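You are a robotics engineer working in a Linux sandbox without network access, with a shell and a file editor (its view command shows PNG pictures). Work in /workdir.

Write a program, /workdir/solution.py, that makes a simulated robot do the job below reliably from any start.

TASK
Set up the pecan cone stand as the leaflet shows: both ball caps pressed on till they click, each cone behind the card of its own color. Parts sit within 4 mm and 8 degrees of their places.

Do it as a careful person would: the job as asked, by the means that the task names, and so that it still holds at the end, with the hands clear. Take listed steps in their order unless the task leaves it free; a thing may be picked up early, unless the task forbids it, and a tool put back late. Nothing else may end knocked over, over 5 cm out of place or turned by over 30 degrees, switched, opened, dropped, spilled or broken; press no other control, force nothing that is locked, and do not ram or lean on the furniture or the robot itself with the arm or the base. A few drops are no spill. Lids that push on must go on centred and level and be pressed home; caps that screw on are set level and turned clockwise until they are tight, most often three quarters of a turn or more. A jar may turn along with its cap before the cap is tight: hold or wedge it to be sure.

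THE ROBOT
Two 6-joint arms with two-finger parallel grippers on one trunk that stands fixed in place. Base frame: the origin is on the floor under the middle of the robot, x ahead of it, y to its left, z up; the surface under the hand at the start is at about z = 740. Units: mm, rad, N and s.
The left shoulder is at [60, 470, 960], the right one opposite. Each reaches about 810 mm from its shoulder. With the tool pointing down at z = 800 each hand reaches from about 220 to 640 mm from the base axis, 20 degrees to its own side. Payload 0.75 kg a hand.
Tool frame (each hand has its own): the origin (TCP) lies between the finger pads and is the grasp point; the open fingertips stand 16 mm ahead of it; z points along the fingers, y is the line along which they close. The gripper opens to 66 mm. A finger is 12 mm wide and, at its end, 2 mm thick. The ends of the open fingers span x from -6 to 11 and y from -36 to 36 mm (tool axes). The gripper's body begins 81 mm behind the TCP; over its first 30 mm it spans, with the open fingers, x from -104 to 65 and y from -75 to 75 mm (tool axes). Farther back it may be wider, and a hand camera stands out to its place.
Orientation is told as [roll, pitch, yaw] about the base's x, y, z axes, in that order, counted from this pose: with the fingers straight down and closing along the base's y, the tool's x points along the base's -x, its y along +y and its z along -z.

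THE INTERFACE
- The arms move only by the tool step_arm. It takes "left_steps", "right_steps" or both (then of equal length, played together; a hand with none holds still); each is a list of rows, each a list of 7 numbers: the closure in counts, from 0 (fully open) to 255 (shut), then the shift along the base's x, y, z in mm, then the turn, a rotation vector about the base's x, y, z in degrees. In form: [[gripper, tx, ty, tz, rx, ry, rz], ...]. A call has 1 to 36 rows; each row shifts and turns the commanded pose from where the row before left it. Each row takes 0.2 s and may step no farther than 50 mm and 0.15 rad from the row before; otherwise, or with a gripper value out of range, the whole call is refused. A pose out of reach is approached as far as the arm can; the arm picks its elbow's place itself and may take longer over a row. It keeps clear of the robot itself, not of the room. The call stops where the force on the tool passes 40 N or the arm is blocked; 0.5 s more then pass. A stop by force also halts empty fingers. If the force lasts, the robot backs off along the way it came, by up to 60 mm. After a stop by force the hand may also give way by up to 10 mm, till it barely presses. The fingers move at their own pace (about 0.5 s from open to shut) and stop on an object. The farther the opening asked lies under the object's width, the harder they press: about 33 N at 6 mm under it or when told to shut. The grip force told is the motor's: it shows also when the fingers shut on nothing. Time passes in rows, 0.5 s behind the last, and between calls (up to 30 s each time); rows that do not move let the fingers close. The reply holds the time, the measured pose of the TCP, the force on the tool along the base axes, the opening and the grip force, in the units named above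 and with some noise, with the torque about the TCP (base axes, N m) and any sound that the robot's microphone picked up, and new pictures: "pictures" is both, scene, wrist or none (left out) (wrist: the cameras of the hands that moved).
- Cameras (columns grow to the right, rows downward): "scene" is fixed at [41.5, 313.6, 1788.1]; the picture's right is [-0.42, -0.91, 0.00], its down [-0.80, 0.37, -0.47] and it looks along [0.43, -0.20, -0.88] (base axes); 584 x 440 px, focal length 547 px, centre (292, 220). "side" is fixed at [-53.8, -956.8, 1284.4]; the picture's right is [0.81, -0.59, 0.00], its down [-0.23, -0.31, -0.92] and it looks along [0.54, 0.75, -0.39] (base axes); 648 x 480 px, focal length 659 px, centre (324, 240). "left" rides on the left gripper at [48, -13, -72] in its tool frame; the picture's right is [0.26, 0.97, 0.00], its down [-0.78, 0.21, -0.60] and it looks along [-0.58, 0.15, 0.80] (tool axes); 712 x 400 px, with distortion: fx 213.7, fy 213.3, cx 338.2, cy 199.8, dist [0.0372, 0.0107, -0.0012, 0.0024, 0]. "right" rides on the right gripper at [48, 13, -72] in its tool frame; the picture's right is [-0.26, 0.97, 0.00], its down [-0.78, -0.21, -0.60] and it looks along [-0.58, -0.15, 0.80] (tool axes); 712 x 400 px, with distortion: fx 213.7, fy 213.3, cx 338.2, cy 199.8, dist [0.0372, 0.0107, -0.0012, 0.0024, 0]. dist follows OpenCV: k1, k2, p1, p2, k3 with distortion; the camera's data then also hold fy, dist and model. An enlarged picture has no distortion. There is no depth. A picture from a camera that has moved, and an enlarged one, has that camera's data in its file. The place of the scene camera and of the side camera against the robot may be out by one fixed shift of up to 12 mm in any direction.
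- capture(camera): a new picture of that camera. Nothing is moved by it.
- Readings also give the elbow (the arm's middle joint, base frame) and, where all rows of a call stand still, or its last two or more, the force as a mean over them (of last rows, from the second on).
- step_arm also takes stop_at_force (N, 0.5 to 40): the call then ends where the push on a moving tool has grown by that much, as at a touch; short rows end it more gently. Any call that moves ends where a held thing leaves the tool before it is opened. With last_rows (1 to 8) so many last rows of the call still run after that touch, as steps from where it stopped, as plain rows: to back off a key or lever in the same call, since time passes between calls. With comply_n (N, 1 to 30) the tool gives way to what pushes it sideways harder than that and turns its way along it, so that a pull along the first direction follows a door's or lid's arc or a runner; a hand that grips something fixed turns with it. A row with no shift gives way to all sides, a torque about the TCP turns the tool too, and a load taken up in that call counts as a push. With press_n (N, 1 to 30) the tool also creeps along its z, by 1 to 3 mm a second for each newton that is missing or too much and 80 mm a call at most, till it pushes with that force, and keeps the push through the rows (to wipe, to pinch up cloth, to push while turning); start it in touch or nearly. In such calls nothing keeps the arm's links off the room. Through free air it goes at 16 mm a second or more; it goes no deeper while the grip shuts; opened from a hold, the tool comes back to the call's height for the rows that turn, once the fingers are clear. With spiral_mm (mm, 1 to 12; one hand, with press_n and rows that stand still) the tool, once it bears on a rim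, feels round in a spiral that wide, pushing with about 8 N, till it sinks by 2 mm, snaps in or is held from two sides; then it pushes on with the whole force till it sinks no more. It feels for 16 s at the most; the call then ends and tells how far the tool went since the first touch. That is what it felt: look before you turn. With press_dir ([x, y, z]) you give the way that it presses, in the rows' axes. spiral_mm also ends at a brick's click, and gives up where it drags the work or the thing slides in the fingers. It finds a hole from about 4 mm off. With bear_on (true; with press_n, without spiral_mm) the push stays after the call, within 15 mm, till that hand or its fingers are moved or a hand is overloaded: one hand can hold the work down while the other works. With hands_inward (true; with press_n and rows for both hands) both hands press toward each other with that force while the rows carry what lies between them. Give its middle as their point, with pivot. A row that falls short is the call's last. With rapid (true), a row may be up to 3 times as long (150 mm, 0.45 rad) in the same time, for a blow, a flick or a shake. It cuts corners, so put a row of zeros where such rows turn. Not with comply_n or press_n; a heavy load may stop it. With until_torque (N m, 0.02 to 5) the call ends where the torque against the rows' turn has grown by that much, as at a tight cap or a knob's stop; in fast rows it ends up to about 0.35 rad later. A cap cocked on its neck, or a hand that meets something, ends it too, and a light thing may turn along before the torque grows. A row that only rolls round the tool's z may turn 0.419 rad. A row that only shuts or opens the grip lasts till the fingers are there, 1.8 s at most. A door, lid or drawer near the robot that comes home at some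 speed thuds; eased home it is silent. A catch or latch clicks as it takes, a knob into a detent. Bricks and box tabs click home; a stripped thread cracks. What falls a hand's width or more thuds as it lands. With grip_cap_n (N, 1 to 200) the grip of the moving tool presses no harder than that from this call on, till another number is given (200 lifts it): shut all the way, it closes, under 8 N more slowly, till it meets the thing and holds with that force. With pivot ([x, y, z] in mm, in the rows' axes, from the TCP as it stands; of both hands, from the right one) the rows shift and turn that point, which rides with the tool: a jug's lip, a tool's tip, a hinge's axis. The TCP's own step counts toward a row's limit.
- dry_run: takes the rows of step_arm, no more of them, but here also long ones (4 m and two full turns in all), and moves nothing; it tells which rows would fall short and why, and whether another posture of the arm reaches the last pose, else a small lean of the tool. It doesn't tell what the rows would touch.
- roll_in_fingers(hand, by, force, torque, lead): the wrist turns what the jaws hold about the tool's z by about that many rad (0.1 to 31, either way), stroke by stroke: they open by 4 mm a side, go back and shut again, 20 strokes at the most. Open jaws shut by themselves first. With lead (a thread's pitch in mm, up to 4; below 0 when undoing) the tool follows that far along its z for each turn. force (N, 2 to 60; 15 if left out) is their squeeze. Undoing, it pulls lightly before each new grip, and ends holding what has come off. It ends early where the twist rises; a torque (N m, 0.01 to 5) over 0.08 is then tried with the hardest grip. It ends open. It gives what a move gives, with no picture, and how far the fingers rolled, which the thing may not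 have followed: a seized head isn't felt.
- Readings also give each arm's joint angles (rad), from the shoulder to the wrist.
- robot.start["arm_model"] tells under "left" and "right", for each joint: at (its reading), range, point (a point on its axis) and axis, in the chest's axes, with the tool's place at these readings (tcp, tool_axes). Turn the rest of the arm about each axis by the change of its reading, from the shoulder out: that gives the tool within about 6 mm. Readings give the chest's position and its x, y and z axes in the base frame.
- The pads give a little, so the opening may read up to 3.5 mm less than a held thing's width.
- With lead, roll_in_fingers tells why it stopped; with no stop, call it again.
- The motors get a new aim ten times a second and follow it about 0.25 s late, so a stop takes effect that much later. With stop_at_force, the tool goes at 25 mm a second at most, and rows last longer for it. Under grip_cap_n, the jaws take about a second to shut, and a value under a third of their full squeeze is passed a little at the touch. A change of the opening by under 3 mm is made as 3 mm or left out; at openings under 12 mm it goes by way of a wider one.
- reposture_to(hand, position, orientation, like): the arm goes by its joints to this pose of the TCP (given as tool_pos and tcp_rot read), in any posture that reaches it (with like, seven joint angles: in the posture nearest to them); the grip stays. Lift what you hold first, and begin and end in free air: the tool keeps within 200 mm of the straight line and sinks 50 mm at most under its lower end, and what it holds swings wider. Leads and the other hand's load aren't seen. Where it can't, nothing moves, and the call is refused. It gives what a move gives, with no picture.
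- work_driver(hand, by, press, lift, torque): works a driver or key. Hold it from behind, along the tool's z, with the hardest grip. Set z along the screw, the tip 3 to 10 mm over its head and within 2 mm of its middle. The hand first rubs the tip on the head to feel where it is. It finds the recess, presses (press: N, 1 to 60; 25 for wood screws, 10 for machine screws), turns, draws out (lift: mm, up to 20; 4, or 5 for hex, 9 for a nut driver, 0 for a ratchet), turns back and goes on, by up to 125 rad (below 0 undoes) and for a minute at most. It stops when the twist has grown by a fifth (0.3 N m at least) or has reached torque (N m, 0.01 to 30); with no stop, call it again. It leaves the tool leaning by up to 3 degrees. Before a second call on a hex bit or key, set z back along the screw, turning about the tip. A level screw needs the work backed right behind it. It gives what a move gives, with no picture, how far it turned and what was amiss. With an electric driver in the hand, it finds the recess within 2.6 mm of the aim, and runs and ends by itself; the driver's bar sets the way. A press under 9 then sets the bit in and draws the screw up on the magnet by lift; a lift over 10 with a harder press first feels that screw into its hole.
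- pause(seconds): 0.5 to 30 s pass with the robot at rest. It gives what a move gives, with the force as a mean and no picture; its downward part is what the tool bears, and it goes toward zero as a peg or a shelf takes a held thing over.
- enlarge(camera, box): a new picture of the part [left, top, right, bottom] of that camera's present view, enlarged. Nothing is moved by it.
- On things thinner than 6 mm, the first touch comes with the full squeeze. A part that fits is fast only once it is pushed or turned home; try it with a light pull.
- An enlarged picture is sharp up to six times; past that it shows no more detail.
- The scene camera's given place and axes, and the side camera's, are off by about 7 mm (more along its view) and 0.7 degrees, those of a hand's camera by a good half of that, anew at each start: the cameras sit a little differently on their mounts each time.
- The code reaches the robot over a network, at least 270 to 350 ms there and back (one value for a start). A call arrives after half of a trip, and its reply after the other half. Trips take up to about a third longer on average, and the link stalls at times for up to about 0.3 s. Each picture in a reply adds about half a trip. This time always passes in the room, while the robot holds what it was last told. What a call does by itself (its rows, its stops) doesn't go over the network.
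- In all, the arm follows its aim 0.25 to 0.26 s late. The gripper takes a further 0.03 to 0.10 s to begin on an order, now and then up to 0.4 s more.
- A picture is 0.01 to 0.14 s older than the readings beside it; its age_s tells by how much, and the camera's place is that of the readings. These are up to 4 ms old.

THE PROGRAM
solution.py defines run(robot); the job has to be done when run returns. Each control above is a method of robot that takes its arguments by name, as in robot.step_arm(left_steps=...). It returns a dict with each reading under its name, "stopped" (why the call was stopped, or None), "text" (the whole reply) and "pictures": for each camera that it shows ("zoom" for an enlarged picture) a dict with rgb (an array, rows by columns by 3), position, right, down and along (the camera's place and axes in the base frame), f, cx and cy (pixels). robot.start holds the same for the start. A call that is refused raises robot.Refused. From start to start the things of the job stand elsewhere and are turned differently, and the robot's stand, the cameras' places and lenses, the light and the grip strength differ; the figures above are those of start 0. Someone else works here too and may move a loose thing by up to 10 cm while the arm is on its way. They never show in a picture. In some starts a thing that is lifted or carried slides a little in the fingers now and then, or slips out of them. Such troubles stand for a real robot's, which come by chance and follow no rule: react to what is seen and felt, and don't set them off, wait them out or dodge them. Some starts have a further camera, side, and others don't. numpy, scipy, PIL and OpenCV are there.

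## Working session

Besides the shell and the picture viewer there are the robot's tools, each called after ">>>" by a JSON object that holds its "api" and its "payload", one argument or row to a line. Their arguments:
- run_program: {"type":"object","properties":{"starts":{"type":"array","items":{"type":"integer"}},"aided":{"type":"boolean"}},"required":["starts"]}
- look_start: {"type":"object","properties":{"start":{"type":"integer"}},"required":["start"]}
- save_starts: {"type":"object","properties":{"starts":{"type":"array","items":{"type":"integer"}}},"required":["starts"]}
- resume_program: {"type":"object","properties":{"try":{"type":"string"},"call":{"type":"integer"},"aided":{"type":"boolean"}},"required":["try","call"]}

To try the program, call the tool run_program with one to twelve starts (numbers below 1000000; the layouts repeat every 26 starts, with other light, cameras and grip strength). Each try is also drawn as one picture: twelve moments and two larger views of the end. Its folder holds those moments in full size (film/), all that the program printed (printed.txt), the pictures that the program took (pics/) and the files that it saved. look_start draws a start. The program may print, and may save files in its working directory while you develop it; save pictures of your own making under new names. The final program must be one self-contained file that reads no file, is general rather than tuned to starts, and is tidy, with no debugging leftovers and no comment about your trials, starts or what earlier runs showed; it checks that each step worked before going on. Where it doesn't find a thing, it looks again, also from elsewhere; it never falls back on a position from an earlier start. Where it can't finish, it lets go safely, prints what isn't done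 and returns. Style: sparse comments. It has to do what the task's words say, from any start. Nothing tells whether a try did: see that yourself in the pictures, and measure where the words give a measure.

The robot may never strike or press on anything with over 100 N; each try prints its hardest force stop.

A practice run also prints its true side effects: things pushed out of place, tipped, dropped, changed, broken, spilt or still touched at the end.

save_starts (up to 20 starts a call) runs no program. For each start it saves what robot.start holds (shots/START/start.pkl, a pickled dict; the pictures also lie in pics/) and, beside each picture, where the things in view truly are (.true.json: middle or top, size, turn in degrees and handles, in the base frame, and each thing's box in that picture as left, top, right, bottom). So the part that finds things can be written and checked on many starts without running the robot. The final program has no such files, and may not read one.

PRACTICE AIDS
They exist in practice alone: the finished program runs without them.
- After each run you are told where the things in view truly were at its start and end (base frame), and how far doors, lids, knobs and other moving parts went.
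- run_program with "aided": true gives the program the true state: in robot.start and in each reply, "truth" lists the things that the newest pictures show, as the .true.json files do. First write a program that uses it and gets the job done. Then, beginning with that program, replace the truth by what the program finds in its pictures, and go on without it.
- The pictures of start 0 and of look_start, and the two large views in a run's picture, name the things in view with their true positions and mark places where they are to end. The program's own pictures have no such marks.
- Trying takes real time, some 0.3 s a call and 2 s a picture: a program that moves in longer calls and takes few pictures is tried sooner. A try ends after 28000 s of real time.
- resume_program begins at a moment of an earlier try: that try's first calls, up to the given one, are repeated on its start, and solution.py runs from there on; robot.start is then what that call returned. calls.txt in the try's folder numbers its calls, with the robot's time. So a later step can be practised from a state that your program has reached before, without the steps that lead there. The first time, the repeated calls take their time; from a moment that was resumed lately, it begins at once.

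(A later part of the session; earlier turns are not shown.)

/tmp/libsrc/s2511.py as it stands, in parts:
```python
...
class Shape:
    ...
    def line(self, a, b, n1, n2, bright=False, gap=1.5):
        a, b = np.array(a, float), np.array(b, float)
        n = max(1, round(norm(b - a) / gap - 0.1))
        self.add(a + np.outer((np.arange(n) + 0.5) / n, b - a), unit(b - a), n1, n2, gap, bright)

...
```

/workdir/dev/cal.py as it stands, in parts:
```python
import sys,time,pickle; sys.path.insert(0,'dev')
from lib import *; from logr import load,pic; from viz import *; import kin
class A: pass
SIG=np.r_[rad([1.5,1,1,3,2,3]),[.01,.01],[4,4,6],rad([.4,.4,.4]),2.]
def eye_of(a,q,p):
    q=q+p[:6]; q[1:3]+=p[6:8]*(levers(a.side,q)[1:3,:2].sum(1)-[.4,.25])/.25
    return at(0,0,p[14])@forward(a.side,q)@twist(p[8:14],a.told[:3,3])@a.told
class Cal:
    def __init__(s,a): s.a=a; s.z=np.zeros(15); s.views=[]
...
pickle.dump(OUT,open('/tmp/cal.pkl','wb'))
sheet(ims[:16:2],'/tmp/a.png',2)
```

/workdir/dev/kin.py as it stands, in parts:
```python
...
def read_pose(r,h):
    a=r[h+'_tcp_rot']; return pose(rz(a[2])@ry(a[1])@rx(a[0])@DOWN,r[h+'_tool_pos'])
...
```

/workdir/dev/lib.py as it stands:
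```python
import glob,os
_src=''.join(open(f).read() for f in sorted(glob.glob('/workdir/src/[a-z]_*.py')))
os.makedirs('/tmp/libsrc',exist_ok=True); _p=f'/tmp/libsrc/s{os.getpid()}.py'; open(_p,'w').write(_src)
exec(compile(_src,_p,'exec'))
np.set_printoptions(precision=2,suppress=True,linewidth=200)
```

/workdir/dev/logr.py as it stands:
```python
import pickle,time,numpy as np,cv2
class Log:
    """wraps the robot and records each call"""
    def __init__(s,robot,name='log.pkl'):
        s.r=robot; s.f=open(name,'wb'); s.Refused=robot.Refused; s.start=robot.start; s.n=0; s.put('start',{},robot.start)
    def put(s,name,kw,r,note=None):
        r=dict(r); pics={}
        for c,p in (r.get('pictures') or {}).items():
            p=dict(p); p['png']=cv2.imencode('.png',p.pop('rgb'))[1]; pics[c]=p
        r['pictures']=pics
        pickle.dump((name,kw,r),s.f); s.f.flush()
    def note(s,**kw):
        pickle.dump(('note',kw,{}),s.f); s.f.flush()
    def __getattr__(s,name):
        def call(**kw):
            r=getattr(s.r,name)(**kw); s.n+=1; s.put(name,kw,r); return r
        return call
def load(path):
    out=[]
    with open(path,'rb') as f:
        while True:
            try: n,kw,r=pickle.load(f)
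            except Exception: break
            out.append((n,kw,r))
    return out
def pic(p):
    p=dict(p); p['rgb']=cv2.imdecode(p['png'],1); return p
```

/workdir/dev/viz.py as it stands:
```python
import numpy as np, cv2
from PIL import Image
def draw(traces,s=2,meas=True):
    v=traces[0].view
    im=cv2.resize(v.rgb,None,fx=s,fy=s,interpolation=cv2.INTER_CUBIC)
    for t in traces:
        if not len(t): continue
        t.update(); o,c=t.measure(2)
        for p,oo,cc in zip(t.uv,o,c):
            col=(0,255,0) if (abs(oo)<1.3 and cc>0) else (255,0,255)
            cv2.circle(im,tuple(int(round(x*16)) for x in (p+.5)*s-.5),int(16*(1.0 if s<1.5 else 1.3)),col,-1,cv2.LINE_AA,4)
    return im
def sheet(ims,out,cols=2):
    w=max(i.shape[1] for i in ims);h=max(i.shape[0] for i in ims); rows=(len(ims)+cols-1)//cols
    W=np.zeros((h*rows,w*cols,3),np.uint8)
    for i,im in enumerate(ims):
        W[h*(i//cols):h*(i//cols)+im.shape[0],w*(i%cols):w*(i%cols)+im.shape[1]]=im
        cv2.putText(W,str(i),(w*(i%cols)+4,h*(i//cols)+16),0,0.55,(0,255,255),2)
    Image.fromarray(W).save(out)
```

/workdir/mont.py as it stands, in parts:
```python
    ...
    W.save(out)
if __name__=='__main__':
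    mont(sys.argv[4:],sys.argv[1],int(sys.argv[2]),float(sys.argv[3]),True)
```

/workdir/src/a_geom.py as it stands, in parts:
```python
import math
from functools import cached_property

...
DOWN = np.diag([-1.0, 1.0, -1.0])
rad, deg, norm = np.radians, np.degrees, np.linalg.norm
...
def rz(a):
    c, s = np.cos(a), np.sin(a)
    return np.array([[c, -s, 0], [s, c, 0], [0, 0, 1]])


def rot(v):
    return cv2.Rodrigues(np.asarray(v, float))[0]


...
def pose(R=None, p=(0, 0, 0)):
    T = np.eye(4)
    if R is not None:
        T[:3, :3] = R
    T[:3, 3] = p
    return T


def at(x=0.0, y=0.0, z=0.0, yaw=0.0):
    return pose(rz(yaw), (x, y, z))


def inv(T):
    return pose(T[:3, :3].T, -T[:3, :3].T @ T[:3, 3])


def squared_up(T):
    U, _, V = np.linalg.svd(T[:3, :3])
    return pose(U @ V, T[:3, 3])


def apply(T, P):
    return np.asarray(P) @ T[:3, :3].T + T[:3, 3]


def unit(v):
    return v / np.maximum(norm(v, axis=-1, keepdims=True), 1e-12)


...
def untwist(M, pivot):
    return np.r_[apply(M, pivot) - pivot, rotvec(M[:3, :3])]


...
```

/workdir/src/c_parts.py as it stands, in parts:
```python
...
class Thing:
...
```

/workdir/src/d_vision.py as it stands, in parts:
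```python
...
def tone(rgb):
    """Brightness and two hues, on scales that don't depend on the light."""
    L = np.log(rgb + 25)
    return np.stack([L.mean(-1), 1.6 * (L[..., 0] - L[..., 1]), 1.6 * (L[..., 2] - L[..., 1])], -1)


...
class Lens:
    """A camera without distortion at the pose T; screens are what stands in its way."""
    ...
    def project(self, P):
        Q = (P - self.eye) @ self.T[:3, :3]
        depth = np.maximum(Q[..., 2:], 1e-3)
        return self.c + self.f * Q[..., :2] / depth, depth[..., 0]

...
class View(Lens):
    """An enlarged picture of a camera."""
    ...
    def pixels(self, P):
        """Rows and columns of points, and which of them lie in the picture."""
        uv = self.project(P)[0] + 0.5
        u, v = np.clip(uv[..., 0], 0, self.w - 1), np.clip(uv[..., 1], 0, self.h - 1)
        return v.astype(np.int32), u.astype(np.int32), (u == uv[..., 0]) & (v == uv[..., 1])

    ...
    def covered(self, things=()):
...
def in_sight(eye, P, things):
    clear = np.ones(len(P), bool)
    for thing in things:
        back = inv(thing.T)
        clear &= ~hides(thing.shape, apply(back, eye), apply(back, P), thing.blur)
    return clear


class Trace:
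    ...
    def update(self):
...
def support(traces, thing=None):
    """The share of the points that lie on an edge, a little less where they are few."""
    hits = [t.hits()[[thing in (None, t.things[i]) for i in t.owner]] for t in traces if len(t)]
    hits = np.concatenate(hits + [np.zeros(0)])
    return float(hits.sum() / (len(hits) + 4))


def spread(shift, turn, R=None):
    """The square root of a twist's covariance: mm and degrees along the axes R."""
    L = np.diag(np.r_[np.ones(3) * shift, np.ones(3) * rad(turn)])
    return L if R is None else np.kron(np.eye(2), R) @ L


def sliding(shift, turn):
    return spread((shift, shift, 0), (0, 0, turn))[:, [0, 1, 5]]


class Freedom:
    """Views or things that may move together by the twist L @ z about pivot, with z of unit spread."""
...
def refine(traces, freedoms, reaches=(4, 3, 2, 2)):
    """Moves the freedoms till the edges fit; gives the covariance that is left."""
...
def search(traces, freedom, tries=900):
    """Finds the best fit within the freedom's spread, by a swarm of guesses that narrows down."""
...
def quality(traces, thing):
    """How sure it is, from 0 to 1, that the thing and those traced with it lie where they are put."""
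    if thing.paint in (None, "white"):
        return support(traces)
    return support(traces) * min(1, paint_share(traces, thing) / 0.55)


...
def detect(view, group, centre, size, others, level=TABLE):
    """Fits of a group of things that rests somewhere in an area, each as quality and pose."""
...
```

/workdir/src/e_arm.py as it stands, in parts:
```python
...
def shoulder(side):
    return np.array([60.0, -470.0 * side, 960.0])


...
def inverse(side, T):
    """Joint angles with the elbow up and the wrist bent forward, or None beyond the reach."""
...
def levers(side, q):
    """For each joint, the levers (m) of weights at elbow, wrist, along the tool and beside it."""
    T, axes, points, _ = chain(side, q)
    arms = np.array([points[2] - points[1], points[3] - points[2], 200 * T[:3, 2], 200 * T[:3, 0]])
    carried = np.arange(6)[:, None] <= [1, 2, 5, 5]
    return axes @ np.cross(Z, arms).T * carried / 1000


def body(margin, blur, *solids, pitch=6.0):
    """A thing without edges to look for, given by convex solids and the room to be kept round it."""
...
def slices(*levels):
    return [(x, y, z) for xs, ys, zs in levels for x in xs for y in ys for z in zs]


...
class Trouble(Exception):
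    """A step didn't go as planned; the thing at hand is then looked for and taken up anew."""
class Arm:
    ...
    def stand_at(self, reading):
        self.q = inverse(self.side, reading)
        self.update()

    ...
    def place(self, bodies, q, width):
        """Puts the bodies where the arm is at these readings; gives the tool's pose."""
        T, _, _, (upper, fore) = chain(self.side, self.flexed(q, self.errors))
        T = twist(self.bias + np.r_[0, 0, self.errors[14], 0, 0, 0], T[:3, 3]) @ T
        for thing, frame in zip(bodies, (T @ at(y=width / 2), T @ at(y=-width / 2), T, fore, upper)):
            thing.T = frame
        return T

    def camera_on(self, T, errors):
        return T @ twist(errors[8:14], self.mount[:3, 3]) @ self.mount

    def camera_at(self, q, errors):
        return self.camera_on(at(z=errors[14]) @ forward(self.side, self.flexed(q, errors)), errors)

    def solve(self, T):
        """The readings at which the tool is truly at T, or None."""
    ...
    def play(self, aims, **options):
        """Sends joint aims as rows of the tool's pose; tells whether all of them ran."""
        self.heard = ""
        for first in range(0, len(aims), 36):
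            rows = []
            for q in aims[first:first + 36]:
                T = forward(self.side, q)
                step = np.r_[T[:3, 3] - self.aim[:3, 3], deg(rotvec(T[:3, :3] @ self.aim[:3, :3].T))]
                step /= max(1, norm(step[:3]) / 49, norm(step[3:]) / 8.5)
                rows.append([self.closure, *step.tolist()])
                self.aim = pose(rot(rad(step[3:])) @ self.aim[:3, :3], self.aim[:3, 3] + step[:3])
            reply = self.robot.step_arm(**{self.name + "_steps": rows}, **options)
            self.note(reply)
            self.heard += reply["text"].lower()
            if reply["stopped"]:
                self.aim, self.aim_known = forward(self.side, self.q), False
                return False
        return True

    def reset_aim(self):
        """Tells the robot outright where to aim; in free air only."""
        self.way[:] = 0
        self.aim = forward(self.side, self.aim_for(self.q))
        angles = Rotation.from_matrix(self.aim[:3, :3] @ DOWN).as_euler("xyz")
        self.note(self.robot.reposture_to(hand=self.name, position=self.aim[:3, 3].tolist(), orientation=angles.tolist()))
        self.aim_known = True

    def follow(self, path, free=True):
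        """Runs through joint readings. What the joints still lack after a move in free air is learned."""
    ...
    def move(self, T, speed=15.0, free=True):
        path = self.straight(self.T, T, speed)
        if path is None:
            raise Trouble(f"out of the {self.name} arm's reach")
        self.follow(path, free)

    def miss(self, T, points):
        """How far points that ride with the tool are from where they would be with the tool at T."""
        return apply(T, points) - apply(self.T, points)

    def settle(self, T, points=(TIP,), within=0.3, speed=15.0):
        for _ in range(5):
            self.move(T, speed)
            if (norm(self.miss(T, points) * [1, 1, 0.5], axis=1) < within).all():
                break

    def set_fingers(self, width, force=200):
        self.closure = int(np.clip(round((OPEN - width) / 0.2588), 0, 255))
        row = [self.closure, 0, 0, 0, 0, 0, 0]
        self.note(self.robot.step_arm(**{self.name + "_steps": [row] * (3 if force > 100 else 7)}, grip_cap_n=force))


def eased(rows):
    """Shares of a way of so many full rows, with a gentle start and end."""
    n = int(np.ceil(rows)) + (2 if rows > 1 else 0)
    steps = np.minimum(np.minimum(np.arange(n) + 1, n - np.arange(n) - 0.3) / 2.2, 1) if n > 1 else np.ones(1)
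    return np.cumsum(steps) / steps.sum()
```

```bash
cd /workdir; cat > src/f_sight.py <<'E'


# ---------------------------------------------------------------- what is where

KIT = (("rack", None, 1), ("base", None, 1), ("shelf", None, 2), ("sign", "dark", 1), ("cone", "red", 2),
       ("cone", "green", 2), ("cone", "blue", 2), ("cap", "red", 2), ("leaflet", "white", 1))
WORK_MIDDLE, WORK_HALF = np.array([520.0, 0.0, TABLE]), np.array([330.0, 520.0])


def round_about(centre, half, height=0.0):
    """The corners of a box that stands on centre."""
    half = half * np.ones(2)
    return np.array(slices(((-half[0], half[0]), (-half[1], half[1]), (0, height)))) + centre


class Calibration:
    """The errors of an arm, as a freedom of the views of its camera."""

    def __init__(self, arm):
        self.arm, self.z, self.readings = arm, np.zeros(len(ERRORS)), {}

    def set(self, z):
        for view, q in self.readings.items():
            view.T = squared_up(self.arm.camera_at(q, z * ERRORS) @ inv(self.arm.camera_at(q, self.z * ERRORS)) @ view.T)
        self.z, self.arm.errors = z, z * ERRORS
        self.arm.update()

    def slopes(self, q):
        T = self.arm.camera_at(q, self.z * ERRORS)
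        moved = (self.arm.camera_at(q, (self.z + d) * ERRORS) for d in np.eye(len(ERRORS)) * 1e-3)
        return np.array([untwist(M @ inv(T), T[:3, 3]) for M in moved]).T * 1e3

    def motion(self, trace):
        if trace.view not in self.readings:
            return np.zeros((len(trace), len(ERRORS)))
        return -trace.motion(trace.view.eye) @ self.slopes(self.readings[trace.view])


class Scene:
    """The things on the table and the cameras that keep track of them."""

    def __init__(self, robot):
        self.robot, self.things, self.edge = robot, [], None
        self.arms = {name: Arm(robot, name) for name in SIDES}
        self.lenses = {name: View(picture) for name, picture in robot.start["pictures"].items()}
        self.fixed = {name: lens.T for name, lens in self.lenses.items() if name not in SIDES}

    def all(self, kind, paint=None):
        return [t for t in self.things if t.kind == kind and paint in (None, t.paint)]

    def family(self, thing):
        return [thing] + [member for t in self.things if t.on is thing for member in self.family(t)]

    def screens(self):
        return [part for arm in self.arms.values() for part in arm.bodies]

    def lens(self, camera):
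        arm, like = self.arms.get(camera), self.lenses[camera]
        T = arm.camera_on(arm.T, arm.errors) if arm else self.fixed[camera]
        return Lens(T, like.f, like.c, like.w, like.h, self.screens())

    def snap(self, camera, P):
        """A picture of the camera, enlarged to hold the points P."""
        lens = self.lens(camera)
        size = np.array([lens.w, lens.h])
        uv = np.clip(lens.project(np.asarray(P))[0], 0, size)
        half = size / 2 * np.clip((np.ptp(uv, axis=0) / size).max(), 1 / 6, 1)
        middle = np.clip((uv.min(0) + uv.max(0)) / 2, half, size - half)
        box = np.r_[middle - half, middle + half].round().astype(int).tolist()
        view = View(self.robot.enlarge(camera=camera, box=box)["pictures"]["zoom"], camera)
        if camera in self.arms:
            self.arms[camera].stand_at(view.T @ inv(self.arms[camera].mount))
        view.T, view.screens = self.lens(camera).T, self.screens()
        return view

    def missing(self):
        return [(kind, paint) for kind, paint, count in KIT for _ in range(count - len(self.all(kind, paint)))]

    def gather(self, views):
        """Adds those things of the kit that are still missing and show in the views."""
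        for kind, paint in dict.fromkeys(self.missing()):
            make = stocked_rack if kind == "rack" else lambda: [Thing(kind, paint, np.eye(4))]
            fits = [fit for view in views for fit in detect(view, make(), WORK_MIDDLE, WORK_HALF, self.things)]
            for sure, T in sorted(fits, key=lambda fit: -fit[0]):
                group = make()
                put(group, T)
                if sure > 0.7 and (kind, paint) in self.missing() and all(gap(group[0], t, 0) > -5 for t in self.things):
                    self.things += group

    def find_edge(self, views):
        """Where the table ends on the robot's side."""
        xs = np.arange(360.0, 150, -3)
        P = np.array([[(x, y, TABLE) for y in range(-400, 500, 20)] for x in xs])
        drops = []
        for view in views:
            v, u, shown = view.pixels(P)
            light = np.where(shown & ~view.covered(self.things)[v, u], tone(view.smooth[v, u])[..., 0], np.nan)
            drops.append(light[:-4] - light[4:])
        drops = np.hstack(drops)
        steep = ((drops > 0.15).sum(1) > 0.6 * np.isfinite(drops).sum(1) + 3)
        nearest = min(apply(t.T, t.shape.wires)[:, 0].min() for t in self.things)
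        self.edge = min(xs[4:][steep].max() + 3, nearest) if steep.any() else nearest

    def freedom(self, thing, scale):
        if thing.on is None:
            return Freedom(self.family(thing), sliding(0.6, 0.35) * scale, thing.middle)
        home = thing.on.T @ thing.seat
        pivot = apply(home, thing.pivot)
        L = np.kron(np.eye(2), home[:3, :3]) @ thing.play * scale
        return Freedom(self.family(thing), L, pivot, untwist(thing.T @ inv(home), pivot))

    def look(self, cameras, P, focus):
        """Fits all that shows round the points P to new pictures.

        focus tells for some things how many times their usual play they may be off; gives how sure each of them is."""
        return self.fit([self.snap(camera, P) for camera in cameras], focus)

    def fit(self, views, focus):
        movable = views + self.things + self.screens()
        before = [m.T for m in movable]
        groups = [[t for t in self.family(thing) if t is thing or t not in focus] for thing in focus]
        groups.append([t for t in self.things if not any(t in group for group in groups)])
        best = None
        for wide in (False, True):
            for m, T in zip(movable, before):
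                m.T = T
            arms = {arm: Freedom([v for v in views if v.camera == name] + arm.bodies + [arm.held] * bool(arm.held),
                                 spread(1.2, 0.3) * (1 + wide), arm.T[:3, 3] - arm.bias[:3], arm.bias)
                    for name, arm in self.arms.items() if arm.held or any(v.camera == name for v in views)}
            cameras = [Freedom([v], spread(0.6, 0.05), next(iter(focus)).middle) for v in views if v.camera in self.fixed]
            own = {thing: self.freedom(thing, focus.get(thing, 1)) for thing in self.things}
            traced = lambda: [[Trace(v, group, self.things, most=300) for v in views] for group in groups if group]
            traces = traced()
            if wide:
                for freedom in arms.values():
                    marks = [t for t in traces[-1] if t.view in freedom.members and len(t) > 80]
                    search(marks, freedom)
                for thing, some in zip(focus, traces):
                    search(some, own[thing])
                traces = traced()
            freedoms = [*arms.values(), *cameras, *own.values()]
            refine(sum(traces, []), freedoms, (5, 4, 3))
            traces = traced()
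            refine(sum(traces, []), freedoms, (2, 2))
            sure = [quality(some, thing) for thing, some in zip(focus, traces)]
            merit = np.mean(sure) + 0.5 * support(traces[-1]) - 0.03 * wide
            if best is None or merit > best[0]:
                best = merit, sure, [m.T for m in movable], {arm: f.L @ f.z for arm, f in arms.items()}
            if min(sure) > 0.8:
                break
        _, sure, poses, biases = best
        for m, T in zip(movable, poses):
            m.T = squared_up(T)
        for arm, bias in biases.items():
            arm.bias = bias
            if arm.held:
                arm.grip = squared_up(inv(arm.place(arm.bodies, arm.q, arm.width)) @ arm.held.T)
            arm.update()
        return sure
E
cat > src/g_motion.py <<'E'


# ---------------------------------------------------------------- getting about

SWEEP = np.array([550, 550, 450, 220, 220, 150])
CALIBRATION_VIEWS = (((420, -300, 960), 0, 0, 0), ((430, -250, 960), 90, 0, 0), ((430, -250, 960), -70, 0, 0),
                     ((450, -120, 960), -30, 30, 50), ((330, -120, 950), 50, 0, 0), ((400, -80, 950), 50, 35, 50),
                     ((300, -100, 950), 140, 20, 50), ((330, -330, 980), 20, 35, 30), ((400, -200, 960), 30, 30, 80),
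                     ((380, -150, 980), -20, 15, 0), ((450, -200, 990), 110, 25, 20), ((350, -220, 970), 60, 40, 30))


def pointing(position, yaw=0.0, lean=0.0, toward=0.0):
    """A tool pose: fingers down, turned by yaw, then leaning toward a heading; in degrees."""
    return pose(rot(rz(rad(toward)) @ -Y * rad(lean)) @ rz(rad(yaw)) @ DOWN, position)


def raised(T, height):
    return at(z=height) @ T


def backed(T, distance):
    return T @ at(z=-distance)


class Cell(Scene):
    """The scene, with ways through it for the arms."""

    def __init__(self, robot):
        super().__init__(robot)
        self.table = body(0.0, 0.0, slices(((0, 1200), (-1200, 900), (600, TABLE))), pitch=5000)
        # the robot's own platform, and what lies to both sides of the work
        self.bounds = [body(5.0, 0.0, slices(limits), pitch=5000) for limits in (
            ((-300, 172), (-700, 700), (600, 835)), ((-300, 1200), (590, 900), (600, 2000)),
            ((200, 1200), (-1200, -590), (600, 860)))]
        self.parks = {}

    def other(self, arm):
        return next(a for a in self.arms.values() if a is not arm)

    def room(self, arm, q, width, others, limit, load=None):
        """The least room, beyond their margins, between others and the arm at q with a load (shape and grip)."""
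        T = arm.place(arm.ghosts, q, width)
        moving = arm.ghosts + ([Thing("load", T=T @ load[1], shape=load[0])] if load else [])
        apart = norm(np.array([m.middle for m in moving])[:, None] - [o.middle for o in others], axis=2)
        apart -= np.add.outer([m.shape.radius for m in moving], [o.shape.radius for o in others])
        for i, k in zip(*np.nonzero(apart < limit + 30)):
            margin = moving[i].margin + others[k].margin
            limit = min(limit, gap(moving[i], others[k], limit + margin) - margin)
        return limit

    def obstacles(self, *without):
        return [t for t in self.things if t not in without] + self.bounds + [self.table]

    def route(self, arm, goal):
        """Joint readings to pass through on a clear way to goal, or None."""
        load = arm.held and (arm.held.shape, arm.grip)
        others = self.obstacles(arm.held) + self.other(arm).bodies
        room = lambda q, limit: self.room(arm, q, arm.width, others, limit, load)
        if self.room(arm, goal, arm.width, self.other(arm).bodies, 30, load) < 30:
            return None
        ends = [(q, room(q, 25)) for q in (arm.q, goal)]
        known = {}

        def clear(a, b):
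            length, gone = norm((b - a) * SWEEP), 0
            while gone < length:
                q = a + (b - a) * gone / length
                need = min(20, *(r - 1.5 + 0.1 * norm((q - end) * SWEEP) for end, r in ends))
                spare = room(q, need + 40) - need
                if spare < 0:
                    return False
                gone += spare + max(need, 5) * 0.7
            return True

        def above(q, height, inward):
            T = arm.place(arm.ghosts, q, arm.width)
            T[2, 3] = max(T[2, 3], height)
            toward = unit((shoulder(arm.side) - T[:3, 3]) * [1, 1, 0])
            ways = (arm.solve(pose(p=toward * d) @ T) for d in range(inward, inward + 200, 20))
            return next((way for way in ways if way is not None), q)

        options = [[arm.q, goal]]
        for height in (830, 880, 930, 990, 1050, 1110):
            for inward in (0, 100, 200):
                a, b = above(arm.q, height, 0), above(goal, height, 0)
                via = [above(arm.q, height, inward), above(goal, height, inward)]
                options += [[arm.q, via[0], goal], [arm.q, via[1], goal], [arm.q, *via, goal], [arm.q, a, *via, b, goal]]
        for option in sorted(options, key=lambda o: norm(np.diff(o, axis=0) * SWEEP, axis=1).sum()):
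            for a, b in zip(option, option[1:]):
                key = a.tobytes() + b.tobytes()
                if key not in known:
                    known[key] = clear(a, b)
                if not known[key]:
                    break
            else:
                return option
        return None

    def travel(self, arm, T, giving_way=True):
        """Takes the tool to T by a clear way; the other arm makes room if it has to."""
        if not arm.aim_known:
            arm.reset_aim()
        if norm(T[:3, 3] - arm.T[:3, 3]) > 80:
            arm.bias = np.zeros(6)
            arm.update()
        goal = arm.solve(T)
        if goal is None:
            raise Trouble(f"out of the {arm.name} arm's reach")
        route = self.route(arm, goal)
        if route is None and giving_way:
            self.park(self.other(arm))
            route = self.route(arm, goal)
        if route is None:
            raise Trouble(f"no clear way for the {arm.name} arm")
        path = []
        for a, b in zip(route, route[1:]):
            rows = max(norm((b - a) * SWEEP) / 38, norm(b - a) / 0.12)
            if rows > 0.05:
                path += [a + (b - a) * t for t in eased(rows)]
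        arm.follow(path or [goal])

    def park(self, arm):
        self.travel(arm, self.parks[arm.name], giving_way=False)

    def parking_places(self, arm):
        """Poses out of the way, those first that hide least of the table from the fixed cameras."""
        P = WORK_MIDDLE + np.c_[np.mgrid[-280:281:40, -480:481:40].reshape(2, -1).T, np.zeros(15 * 25)]
        places = []
        for heading in (-70, -40, -10, 20, 50) if arm.side > 0 else (-5, -30, -55):
            T = pointing(shoulder(arm.side) + rz(rad(heading)) @ [250, 0, 110], heading)
            arm.place(arm.ghosts, arm.solve(T), OPEN)
            hidden = sum((~in_sight(eye[:3, 3], P, arm.ghosts)).mean() * (1 if name == "scene" else 0.3)
                         for name, eye in self.fixed.items())
            places.append((hidden + 0.0002 * arm.side * heading, T))
        return [T for _, T in sorted(places, key=lambda place: place[0])]

    def overview(self, camera):
        views = [self.snap(camera, round_about(np.array([500, y, TABLE]), (260, 200))) for y in (300, 20, -270)]
        for view in views:
            view.doubt = (12.0, 0.5)
        return views

    def survey(self):
        """Finds the kit, and calibrates the cameras and the arms on it."""
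        places = {name: self.parking_places(arm) for name, arm in self.arms.items()}
        views = []
        for turn in (1, 0):
            for name, arm in self.arms.items():
                self.parks[name] = places[name][0 if turn else -1]
                self.park(arm)
            views += self.overview("scene")
            self.gather(views[-3:])
            if len(self.missing()) < 4:
                break
        if len(self.missing()) > 9:
            raise Trouble("the kit isn't to be seen")
        self.parks = {name: some[0] for name, some in places.items()}
        for camera in self.fixed:
            if camera != "scene":
                views += self.overview(camera)
                search([Trace(v, self.things) for v in views[-3:]], Freedom(views[-3:], spread(12, 0.9), views[-1].eye))
        for view in views:
            view.screens = [copy(part) for part in view.screens]
        views = self.calibrate(views)
        self.find_edge(views)
        for thing in [t for t in self.things if t.on is None]:
            traces = [Trace(view, self.family(thing), self.things) for view in views]
            if max(quality([trace], thing) * (len(trace) > 10) for trace in traces) < 0.6 or support(traces) < 0.4:
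                self.things = [t for t in self.things if t not in self.family(thing)]
        self.gather(views)

    def calibrate(self, views):
        fits = {name: Calibration(arm) for name, arm in self.arms.items()}
        freedoms = [*fits.values(), Freedom(self.things, sliding(15, 0.8), WORK_MIDDLE)]
        freedoms += [self.freedom(thing, 5) for thing in self.things if thing.on is None]
        marks = [t for t in self.things if t.kind != "leaflet"]
        traces = []
        for camera in self.fixed:
            some = [view for view in views if view.camera == camera]
            freedoms.append(Freedom(some, spread(9, 0.7), some[0].eye))
            traces += [Trace(view, marks) for view in some]
            doubt = refine(traces, freedoms, (5, 4, 3))
        for k, (name, arm) in enumerate(self.arms.items()):
            fit, own = fits[name], slice(k * len(ERRORS), (k + 1) * len(ERRORS))
            for (x, y, z), yaw, lean, toward in CALIBRATION_VIEWS:
                if len(fit.readings) == 8:
                    break
                try:
                    self.travel(arm, pointing((x, y if arm.side > 0 else 80 - y, z), arm.side * yaw, lean, arm.side * toward))
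                except Trouble:
                    continue
                view = self.snap(name, apply(self.lens(name).T, [(-100, -93, 100), (110, 30, 100)]))
                view.screens = [copy(part) for part in view.screens]
                J, expected = fit.slopes(arm.q), view.T
                S = J @ doubt[own, own] @ J.T + spread(2.5, 0.5) ** 2 + spread((12, 12, 0), 0) ** 2 * (not fit.readings)
                free = Freedom([view] + view.screens, 1.3 * np.linalg.cholesky(S), view.eye)
                search([Trace(view, marks)], free, 1500)
                trace = Trace(view, marks)
                refine([trace], [free], (5, 4, 3, 2))
                if support([trace]) > 0.55:
                    eye = expected[:3, 3]
                    freedoms.append(Freedom([view], spread(0.4, 0.08), eye, untwist(view.T @ inv(expected), eye)))
                    fit.readings[view] = arm.q
                    traces.append(trace)
                    doubt = refine(traces, freedoms, (3, 2))
            self.park(arm)
            if len(fit.readings) < 5:
                raise Trouble(f"the {name} arm couldn't be calibrated")
        refine([Trace(trace.view, marks) for trace in traces], freedoms, (3, 2, 2))
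        self.fixed = {view.camera: view.T for view in views}
        return [trace.view for trace in traces]
E
sed -i 's/^from functools import cached_property/from copy import copy\nfrom functools import cached_property/' src/a_geom.py
python3 - <<'E'
s=open('/workdir/src/f_sight.py').read()
s=s.replace("view.T, view.screens = self.lens(camera).T, self.screens()","view.T, view.screens = self.lens(camera).T, [copy(part) for part in self.screens()]")
s=s.replace("movable = views + self.things + self.screens()","movable = views + self.things + [part for view in views for part in view.screens]")
s=s.replace("""            arms = {arm: Freedom([v for v in views if v.camera == name] + arm.bodies + [arm.held] * bool(arm.held),
                                 spread(1.2, 0.3) * (1 + wide), arm.T[:3, 3] - arm.bias[:3], arm.bias)
                    for name, arm in self.arms.items() if arm.held or any(v.camera == name for v in views)}
""","""            arms = {}
            for name, arm in self.arms.items():
                riding = [m for v in views if v.camera == name for m in (v, *v.screens)] + [arm.held] * bool(arm.held)
                if riding:
                    arms[arm] = Freedom(riding, spread(1.2, 0.3) * (1 + wide), arm.T[:3, 3] - arm.bias[:3], arm.bias)
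""")
open('/workdir/src/f_sight.py','w').write(s)
s=open('/workdir/src/g_motion.py').read()
s=s.replace("""        for view in views:
            view.screens = [copy(part) for part in view.screens]
""","").replace("""                view.screens = [copy(part) for part in view.screens]
""","")
open('/workdir/src/g_motion.py','w').write(s)
E
cat > dev/hooks.py <<'E'
"""development hooks: logging, overlays, checkpoints"""
import pickle,time,os,cv2,numpy as np
from logr import Log
from viz import draw,sheet
class Ctx: n=0; t0=time.time(); c0=time.process_time(); log=None
def wire(im,v,things,col,s=1):
    for t in things:
        for c in t.shape.corners:
            uv,d=v.project(c@t.T[:3,:3].T+t.T[:3,3])
            if d.min()>3:
                h=cv2.convexHull(((uv+.5)*s-.5).astype(np.float32))[:,0]; cv2.polylines(im,[np.round(h*16).astype(np.int32)],True,col,1,cv2.LINE_AA,4)
def say(*a):
    with open('dev.txt','a') as f: print(f'[{Ctx.log.n if Ctx.log else 0}]',*a,file=f)
def install(G,robot):
    Ctx.log=robot=Log(robot); np.set_printoptions(precision=2,suppress=True,linewidth=200)
    Scene,Trace=G['Scene'],G['Trace']; fit=Scene.fit
    def fit2(self,views,focus):
        Ctx.n+=1; T0={t:t.T.copy() for t in focus}; t0=time.process_time()
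        out=fit(self,views,focus); ims=[]
        for v in views:
            ims.append(draw([Trace(v,self.things,most=900)],1))
        os.makedirs('looks',exist_ok=True); sheet(ims,f'looks/{Ctx.n:03d}.jpg',len(ims))
        msg=[]
        for t,q in zip(focus,out):
            xi=G['untwist'](t.T@G['inv'](T0[t]),T0[t][:3,3]); msg.append(f'{t} {q:.2f} d{xi[:3].round(1)} {np.degrees(xi[3:]).round(1)}')
        say(f'look{Ctx.n}',','.join(v.camera for v in views),' | '.join(msg),*[f'{n[0]}b{a.bias[:3].round(1)}{np.degrees(np.linalg.norm(a.bias[3:])):.2f}' for n,a in self.arms.items() if any(v.camera==n for v in views)],f'{time.process_time()-t0:.1f}s')
        return out
    Scene.fit=fit2
    return robot
E
cat > dev/mk.py <<'E'
"""mk.py [test file] : builds solution.py from src (+ a development tail)"""
import glob,sys
src=''.join(open(f).read() for f in sorted(glob.glob('/workdir/src/[a-z]_*.py')))
if len(sys.argv)>1: src+='\n\nimport sys; sys.path.insert(0,"/workdir/dev")\n'+open(sys.argv[1]).read()
compile(src,'solution.py','exec'); open('/workdir/solution.py','w').write(src); print(len(src.splitlines()),'lines')
E
cat > dev/t1.py <<'E'
import hooks,time
from hooks import say,wire
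from viz import sheet
def run(robot):
    robot=hooks.install(globals(),robot); t0=time.time()
    c=Cell(robot); c.survey()
    print('missing',c.missing(),'edge',c.edge,'wall %.0f cpu %.0f'%(time.time()-t0,time.process_time()),'calls',robot.n)
    for a in c.arms.values(): say(a.name,deg(a.errors[:8]),a.errors[8:11],deg(a.errors[11:14]),a.errors[14],a.trail.T*1e3)
    base=c.all('base')[0]; ims=[]
    for arm in c.arms.values():
        oth=c.other(arm); best=None
        for x in range(330,480,15):
            for y in (range(-420,-150,15) if arm.side>0 else range(150,480,15)):
                T=pointing((x,y,TABLE+30),0); q=arm.solve(T)
                if q is None or x<c.edge+25: continue
                r=c.room(arm,q,0,c.things+c.bounds,60)
                if best is None or r>best[0]: best=r,T
        T=best[1]; arm.set_fingers(0); c.travel(arm,raised(T,30)); arm.settle(T)
        near=min([t for t in c.things if t.on is None],key=lambda t:norm(t.middle-T[:3,3]))
        c.look([arm.name],round_about(T[:3,3]*[1,1,0]+[0,0,TABLE],200),{near:1})
        rows=[]
        for h in (26,23,21,20,19,18,17,16,15,14,13,12,11):
            arm.move(raised(T,h-30),free=h>22); rows.append((h,round(arm.T[2,3]-TABLE,1)))
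        say(arm.name,rows,'bias',arm.bias[:3])
        arm.move(raised(T,10),free=False)
        errs=[]
        for d in ([1,0,0],[0,1,0],[-.5,-.5,0],[0,0,-3],[.4,0,-2],[0,-.6,-2],[2,2,5],[0,.5,0]):
            G=pose(p=d)@arm.T; e=[]
            for k in range(3): arm.move(G); e.append(arm.miss(G,[TIP])[0].round(2).tolist())
            say(d,e)
        for cam in c.fixed:
            v=c.snap(cam,round_about(arm.T[:3,3]-[0,0,30],90,200)); im=v.rgb.copy(); wire(im,v,arm.bodies,(255,0,255)); ims.append(im)
        arm.move(raised(T,100)); c.park(arm)
    sheet(ims,'grip.png',2)
E
python3 dev/mk.py dev/t1.py
```

```text
1418 lines
```

>>> {"api": "run_program", "payload": {
  "starts": [27,30]
}}

```text
start 27: the program ran to its end; ended at 282 s after 149 calls; force stops 0; side effects: none; picture: runs/010_start27/film.png
truly, at the start (base frame, mm): stand base middle [558.0, 71.0, 748.0], turned -90.0 degrees; end board middle [506.0, -129.0, 812.0], turned -90.0 degrees; cone shelf middle [290.0, 131.0, 745.0], turned -91.0 degrees; sign post middle [548.0, -229.0, 788.0], turned -90.0 degrees; end board middle [506.0, -179.0, 812.0], turned -90.0 degrees; cone shelf middle [400.0, 61.0, 745.0], turned -88.0 degrees; sign post middle [464.0, -230.0, 788.0], turned -90.0 degrees; sign board middle [754.0, -259.0, 762.0], turned -35.0 degrees; red pecan cone middle [405.0, 255.0, 753.0], turned -90.0 degrees; red pecan cone middle [565.0, 331.0, 753.0], turned -90.0 degrees; red flavor card middle [510.0, -293.0, 766.0], turned -90.0 degrees; green pecan cone middle [405.0, 331.0, 753.0], turned -90.0 degrees; green pecan cone middle [565.0, 407.0, 753.0], turned -90.0 degrees; green flavor card middle [558.0, -293.0, 766.0], turned -90.0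 degrees; blue pecan cone middle [405.0, 407.0, 753.0], turned -90.0 degrees; blue pecan cone middle [565.0, 255.0, 753.0], turned -90.0 degrees
truly, at the end (base frame, mm): stand base middle [558.0, 71.0, 748.0], turned -90.0 degrees; end board middle [506.0, -129.0, 812.0], turned -90.0 degrees; cone shelf middle [290.0, 131.0, 745.0], turned -91.0 degrees; sign post middle [548.0, -229.0, 788.0], turned -90.0 degrees; end board middle [506.0, -179.0, 812.0], turned -90.0 degrees; cone shelf middle [400.0, 61.0, 745.0], turned -88.0 degrees; sign post middle [464.0, -230.0, 788.0], turned -90.0 degrees; sign board middle [754.0, -259.0, 762.0], turned -35.0 degrees; red pecan cone middle [405.0, 255.0, 753.0], turned -90.0 degrees; red pecan cone middle [565.0, 331.0, 753.0], turned -90.0 degrees; red flavor card middle [510.0, -293.0, 766.0], turned -90.0 degrees; green pecan cone middle [405.0, 331.0, 753.0], turned -90.0 degrees; green pecan cone middle [565.0, 407.0, 753.0], turned -90.0 degrees; green flavor card middle [558.0, -293.0, 766.0], turned -90.0 degrees; blue pecan cone middle [405.0, 407.0, 753.0], turned -90.0 degrees; blue pecan cone middle [565.0, 255.0, 753.0], turned -90.0 degrees
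missing [] edge 240.0 wall 101 cpu 32 calls 49

start 30: the program crashed; ended at 1 s after 1 calls; force stops 0; side effects: none; picture: runs/010_start30/film.png
truly, at the start (base frame, mm): stand base middle [618.0, 105.0, 748.0], turned 82.0 degrees; end board middle [525.0, -98.0, 812.0], turned -90.0 degrees; cone shelf middle [357.0, 64.0, 745.0], turned -91.0 degrees; sign post middle [567.0, -198.0, 788.0], turned -90.0 degrees; end board middle [525.0, -148.0, 812.0], turned -90.0 degrees; cone shelf middle [447.0, 73.0, 745.0], turned -92.0 degrees; sign post middle [483.0, -198.0, 788.0], turned -90.0 degrees; sign board middle [741.0, -195.0, 762.0], turned 68.0 degrees; red pecan cone middle [455.0, 305.0, 753.0], turned -90.0 degrees; red pecan cone middle [615.0, 381.0, 753.0], turned -90.0 degrees; red flavor card middle [529.0, -262.0, 766.0], turned -90.0 degrees; green pecan cone middle [455.0, 381.0, 753.0], turned -90.0 degrees; green pecan cone middle [615.0, 457.0, 753.0], turned -90.0 degrees; green flavor card middle [577.0, -262.0, 766.0], turned -90.0 degrees; blue pecan cone middle [455.0, 457.0, 753.0], turned -90.0 degrees; blue pecan cone middle [615.0, 305.0, 753.0], turned -90.0 degrees
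truly, at the end (base frame, mm): stand base middle [618.0, 105.0, 748.0], turned 82.0 degrees; end board middle [525.0, -98.0, 812.0], turned -90.0 degrees; cone shelf middle [357.0, 64.0, 745.0], turned -91.0 degrees; sign post middle [567.0, -198.0, 788.0], turned -90.0 degrees; end board middle [525.0, -148.0, 812.0], turned -90.0 degrees; cone shelf middle [447.0, 73.0, 745.0], turned -92.0 degrees; sign post middle [483.0, -198.0, 788.0], turned -90.0 degrees; sign board middle [741.0, -195.0, 762.0], turned 68.0 degrees; red pecan cone middle [455.0, 305.0, 753.0], turned -90.0 degrees; red pecan cone middle [615.0, 381.0, 753.0], turned -90.0 degrees; red flavor card middle [529.0, -262.0, 766.0], turned -90.0 degrees; green pecan cone middle [455.0, 381.0, 753.0], turned -90.0 degrees; green pecan cone middle [615.0, 457.0, 753.0], turned -90.0 degrees; green flavor card middle [577.0, -262.0, 766.0], turned -90.0 degrees; blue pecan cone middle [455.0, 457.0, 753.0], turned -90.0 degrees; blue pecan cone middle [615.0, 305.0, 753.0], turned -90.0 degrees
Traceback (most recent call last):
  File "solution.py", line 1390, in run
    c=Cell(robot); c.survey()
                   ~~~~~~~~^^
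  File "solution.py", line 1323, in survey
    self.park(arm)
    ~~~~~~~~~^^^^^
  File "solution.py", line 1296, in park
    self.travel(arm, self.parks[arm.name], giving_way=False)
    ~~~~~~~~~~~^^^^^^^^^^^^^^^^^^^^^^^^^^^^^^^^^^^^^^^^^^^^^
  File "solution.py", line 1287, in travel
    raise Trouble(f"no clear way for the {arm.name} arm")
<run_path>.Trouble: no clear way for the left arm
```

```bash
cd /workdir; cat runs/010_start27/dev.txt; python3 - <<'E'
import sys,pickle; sys.path.insert(0,'dev')
from logr import load
import numpy as np
L=load('runs/010_start30/log.pkl'); r=L[0][2]; print(r['left_tool_pos'],r['right_tool_pos'])
P=[]
for i in range(20):
    r=pickle.load(open(f'shots/{i}/start.pkl','rb')); P.append(np.r_[r['left_tool_pos'],r['right_tool_pos'],'side' in r['pictures']])
print(np.array(P).round().astype(int).tolist())
E
```

```text
[49] left [ 0.1  -0.45  0.45  1.29 -1.32 -0.85  0.17 -0.25] [ 2.45 -4.68 -5.65] [ 0.27 -0.03  0.05] 1.001880035136212 [[-3.03 -3.47  3.18 -2.15 -3.1  -4.62]
 [ 1.82  7.22  7.2   1.73  5.76  1.33]]
[49] right [-1.87 -0.38  0.3   3.07  2.3   3.4   0.25 -0.07] [-3.78 -0.77 -1.85] [-0.23  0.15  0.06] -0.8194517505617422 [[-0.92 -3.61  2.29 -0.72  1.28  4.47]
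 [ 1.09  8.1   5.18  1.    2.15  4.7 ]]
[57] look1 left blue cone 0.86 d[-0.  -0.1  0. ] [0. 0. 0.] lb[ 2.   1.4 -0.8]0.27 0.3s
[70] left [(26, np.float64(26.4)), (23, np.float64(23.7)), (21, np.float64(21.0)), (20, np.float64(21.0)), (19, np.float64(19.4)), (18, np.float64(17.5)), (17, np.float64(17.3)), (16, np.float64(17.2)), (15, np.float64(17.2)), (14, np.float64(17.1)), (13, np.float64(17.0)), (12, np.float64(17.0)), (11, np.float64(17.3))] bias [ 1.98  1.4  -0.84]
[74] [1, 0, 0] [[1.05, 0.49, 0.41], [-1.3, 1.33, -0.9], [-0.98, 0.4, 0.58]]
[77] [0, 1, 0] [[0.95, 0.11, 0.1], [0.95, -0.1, 0.1], [0.42, -0.1, 0.0]]
[80] [-0.5, -0.5, 0] [[-1.15, -0.3, -0.1], [0.51, -0.76, 0.02], [0.63, -0.03, 0.11]]
[83] [0, 0, -3] [[-0.76, 0.99, -0.43], [0.77, -0.61, 0.09], [0.69, 0.66, 0.29]]
[86] [0.4, 0, -2] [[0.07, -0.15, -0.41], [-0.78, 0.79, -0.42], [-0.73, 0.4, -0.11]]
[89] [0, -0.6, -2] [[0.97, -0.6, -0.41], [-1.12, -0.14, 0.88], [0.04, 0.18, -0.11]]
[92] [2, 2, 5] [[0.98, 1.16, -0.07], [-0.17, -1.22, -0.58], [-0.38, -0.44, 0.32]]
[95] [0, 0.5, 0] [[0.22, 0.02, 0.2], [0.21, -0.04, 0.2], [-0.16, -0.1, -0.59]]
[107] look2 right cap 0.00 d[0. 0. 0.] [0. 0. 0.] rb[-0.6  0.  -0.9]0.23 0.1s
[120] right [(26, np.float64(26.7)), (23, np.float64(23.3)), (21, np.float64(20.2)), (20, np.float64(19.2)), (19, np.float64(17.9)), (18, np.float64(17.6)), (17, np.float64(17.0)), (16, np.float64(16.6)), (15, np.float64(16.3)), (14, np.float64(15.8)), (13, np.float64(15.6)), (12, np.float64(15.5)), (11, np.float64(15.4))] bias [-0.59  0.01 -0.93]
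[124] [1, 0, 0] [[1.13, 1.06, 0.19], [0.04, 0.85, -0.41], [-0.08, -0.12, -0.41]]
[127] [0, 1, 0] [[0.08, 0.14, 0.3], [0.01, -1.01, -1.2], [1.27, -0.63, 0.6]]
[130] [-0.5, -0.5, 0] [[-0.35, 0.53, 0.08], [-0.2, -0.31, 0.0], [-0.19, -0.12, 0.0]]
[133] [0, 0, -3] [[1.01, 0.49, 0.36], [1.08, -0.91, 0.46], [-0.02, 0.18, -0.91]]
[136] [0.4, 0, -2] [[-1.63, 0.81, -0.3], [0.07, -0.8, 0.95], [1.35, 0.14, 0.94]]
[139] [0, -0.6, -2] [[-0.26, 0.01, -0.17], [0.19, 0.06, -0.11], [-0.11, 0.54, -0.22]]
[142] [2, 2, 5] [[0.48, -0.09, -0.01], [-0.76, -0.25, 0.09], [-0.24, -0.07, -0.02]]
[145] [0, 0.5, 0] [[-0.05, -0.13, -0.36], [-1.13, 0.22, -0.58], [-0.04, 0.25, 0.22]]
[309.5, 171.8, 1073.2] [343.3, -77.7, 976.3]
[[379, 174, 982, 349, -688, 1010, 1], [352, 225, 1078, 330, -124, 1012, 1], [327, 135, 1023, 335, -109, 1032, 1], [367, 197, 1001, 318, -153, 1058, 1], [383, 299, 1043, 361, -670, 966, 1], [394, 209, 980, 276, -82, 1060, 1], [313, 163, 1045, 284, -46, 1044, 1], [380, 170, 980, 335, -110, 1000, 1], [366, 201, 1016, 337, -102, 983, 1], [306, 176, 1060, 274, -91, 1063, 1], [394, 252, 1012, 331, -122, 980, 1], [315, 160, 1058, 337, -99, 990, 1], [306, 178, 1071, 283, -55, 1068, 1], [268, 109, 1065, 338, -97, 984, 1], [379, 175, 989, 275, -86, 1055, 1], [357, 217, 1006, 327, -134, 1043, 1], [366, 201, 1004, 348, -52, 1005, 1], [349, 231, 1080, 283, -61, 1054, 1], [361, 210, 1060, 336, -106, 1048, 1], [318, 153, 1056, 337, -103, 999, 1]]
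```

View /workdir/runs/010_start27/grip.png

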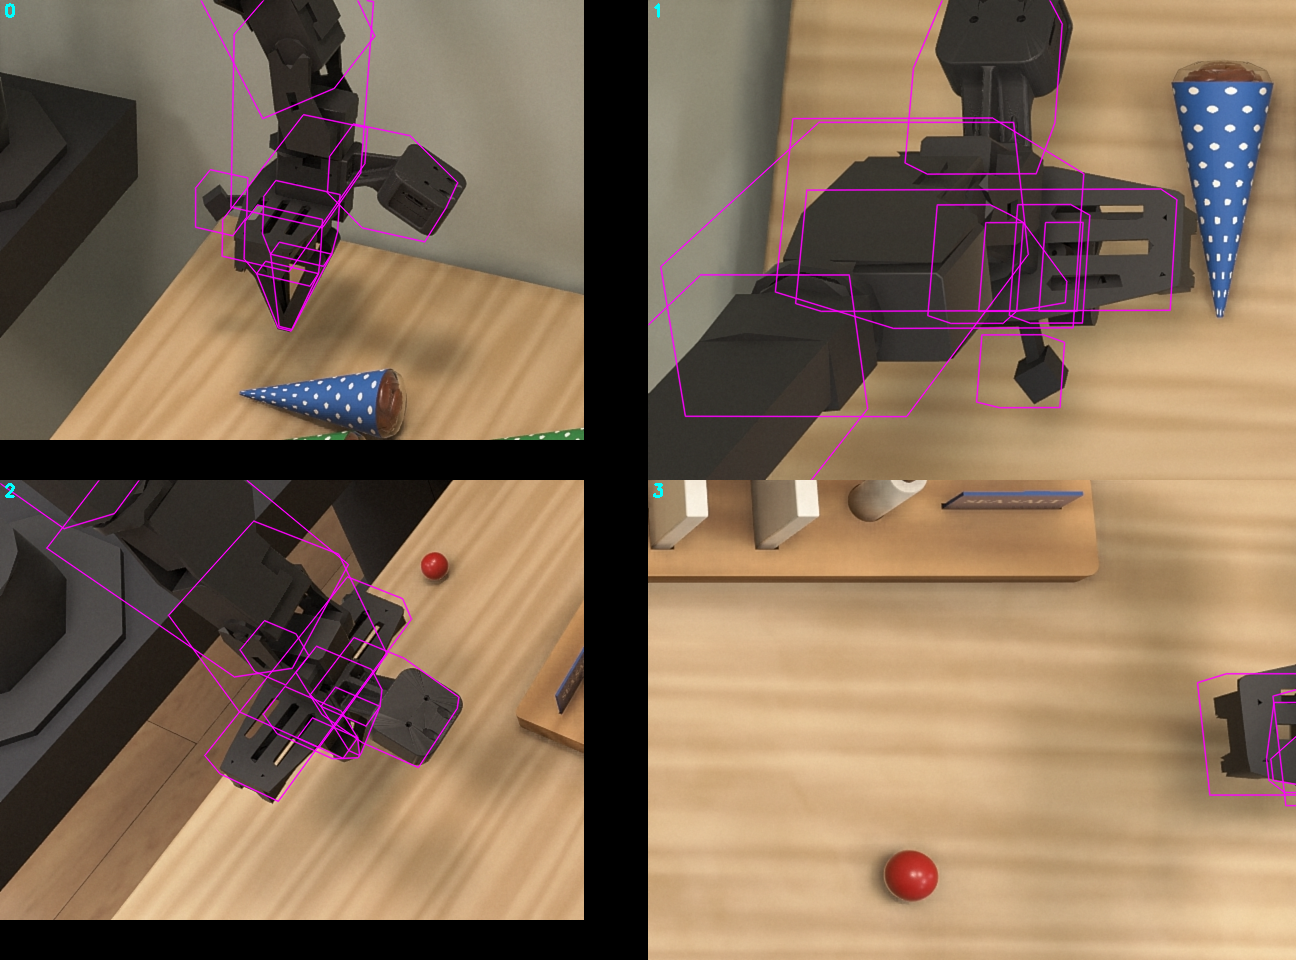

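```bash
cd /workdir; cat > /tmp/j.py <<'E'
import sys,pickle; sys.path.insert(0,'dev')
from lib import *; from logr import load,pic; import kin
def series(d,h):
    L=load(d+'/log.pkl'); s=SIDES[h]; aim=None; out=[]
    for i,(n,kw,r) in enumerate(L):
        if n=='reposture_to' and kw['hand']==h: aim=pose(Rotation.from_euler('xyz',kw['orientation']).as_matrix()@DOWN,kw['position'])
        if n=='step_arm' and h+'_steps' in kw:
            for row in kw[h+'_steps']: aim=pose(rot(rad(row[4:]))@aim[:3,:3],aim[:3,3]+row[1:4])
            q=inverse(s,kin.read_pose(r,h)); out.append((i,r['time_s'],inverse(s,aim)-(levers(s,q)*SAG).sum(1),q,np.r_[r[h+'_contact_force'],r[h+'_moment']]))
    return out
if __name__=='__main__':
    import matplotlib; matplotlib.use('Agg'); import matplotlib.pyplot as plt
    fig,ax=plt.subplots(6,2,figsize=(16,12))
    for k,(h,a,b) in enumerate((('left',71,95),('right',121,145))):
        S=[x for x in series('runs/010_start27',h) if a<=x[0]<=b]; A=np.array([x[2] for x in S]); Q=np.array([x[3] for x in S])
        for j in range(6):
            ax[j,k].plot((A[:,j]-Q[0,j])*1e3,'o-',label='aim'); ax[j,k].plot((Q[:,j]-Q[0,j])*1e3,'s-'); ax[j,k].grid()
    plt.tight_layout(); plt.savefig('/tmp/a.png',dpi=90)
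E
python3 /tmp/j.py
```

```text
Traceback (most recent call last):
  File "/tmp/j.py", line 12, in <module>
    import matplotlib; matplotlib.use('Agg'); import matplotlib.pyplot as plt
    ^^^^^^^^^^^^^^^^^
ModuleNotFoundError: No module named 'matplotlib'
```

```bash
cd /workdir; cat >> dev/viz.py <<'E'
def plot(curves,w=640,h=170,title=''):
    im=np.full((h,w,3),255,np.uint8); allv=np.concatenate(curves); lo,hi=allv.min(),allv.max(); hi=max(hi,lo+1e-6)
    Y=lambda v:int(h-10-(v-lo)/(hi-lo)*(h-20)); step=10**np.floor(np.log10((hi-lo)/1.5))
    for g in np.arange(np.ceil(lo/step)*step,hi,step): cv2.line(im,(0,Y(g)),(w,Y(g)),(225,225,225)); cv2.putText(im,'%g'%round(g,6),(0,Y(g)),0,.35,(90,90,90))
    for c,col in zip(curves,((220,0,0),(0,0,220),(0,150,0),(200,130,0))):
        P=np.array([(30+i*(w-40)//max(len(c)-1,1),Y(v)) for i,v in enumerate(c)],np.int32); cv2.polylines(im,[P],False,col,1,cv2.LINE_AA)
        for p in P: cv2.circle(im,tuple(int(x) for x in p),2,col,-1)
    cv2.rectangle(im,(0,0),(w-1,h-1),(0,0,0)); cv2.putText(im,title,(40,14),0,.45,(0,0,0)); return im
E
python3 - <<'E'
s=open('/tmp/j.py').read()
s=s[:s.index("    import matplotlib")]+'''    from viz import *
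    ims={}
    for k,(h,a,b) in enumerate((('left',71,95),('right',121,145))):
        S=[x for x in series('runs/010_start27',h) if a<=x[0]<=b]; A=np.array([x[2] for x in S]); Q=np.array([x[3] for x in S])
        for j in range(6): ims[j,k]=plot([(A[:,j]-Q[0,j])*1e3,(Q[:,j]-Q[0,j])*1e3],title=f'{h} j{j}')
    sheet([ims[k] for k in sorted(ims)],'/tmp/a.png',2)
'''
open('/workdir/dev/j.py','w').write(s)
E
python3 dev/j.py
```

```text
(no output)
```

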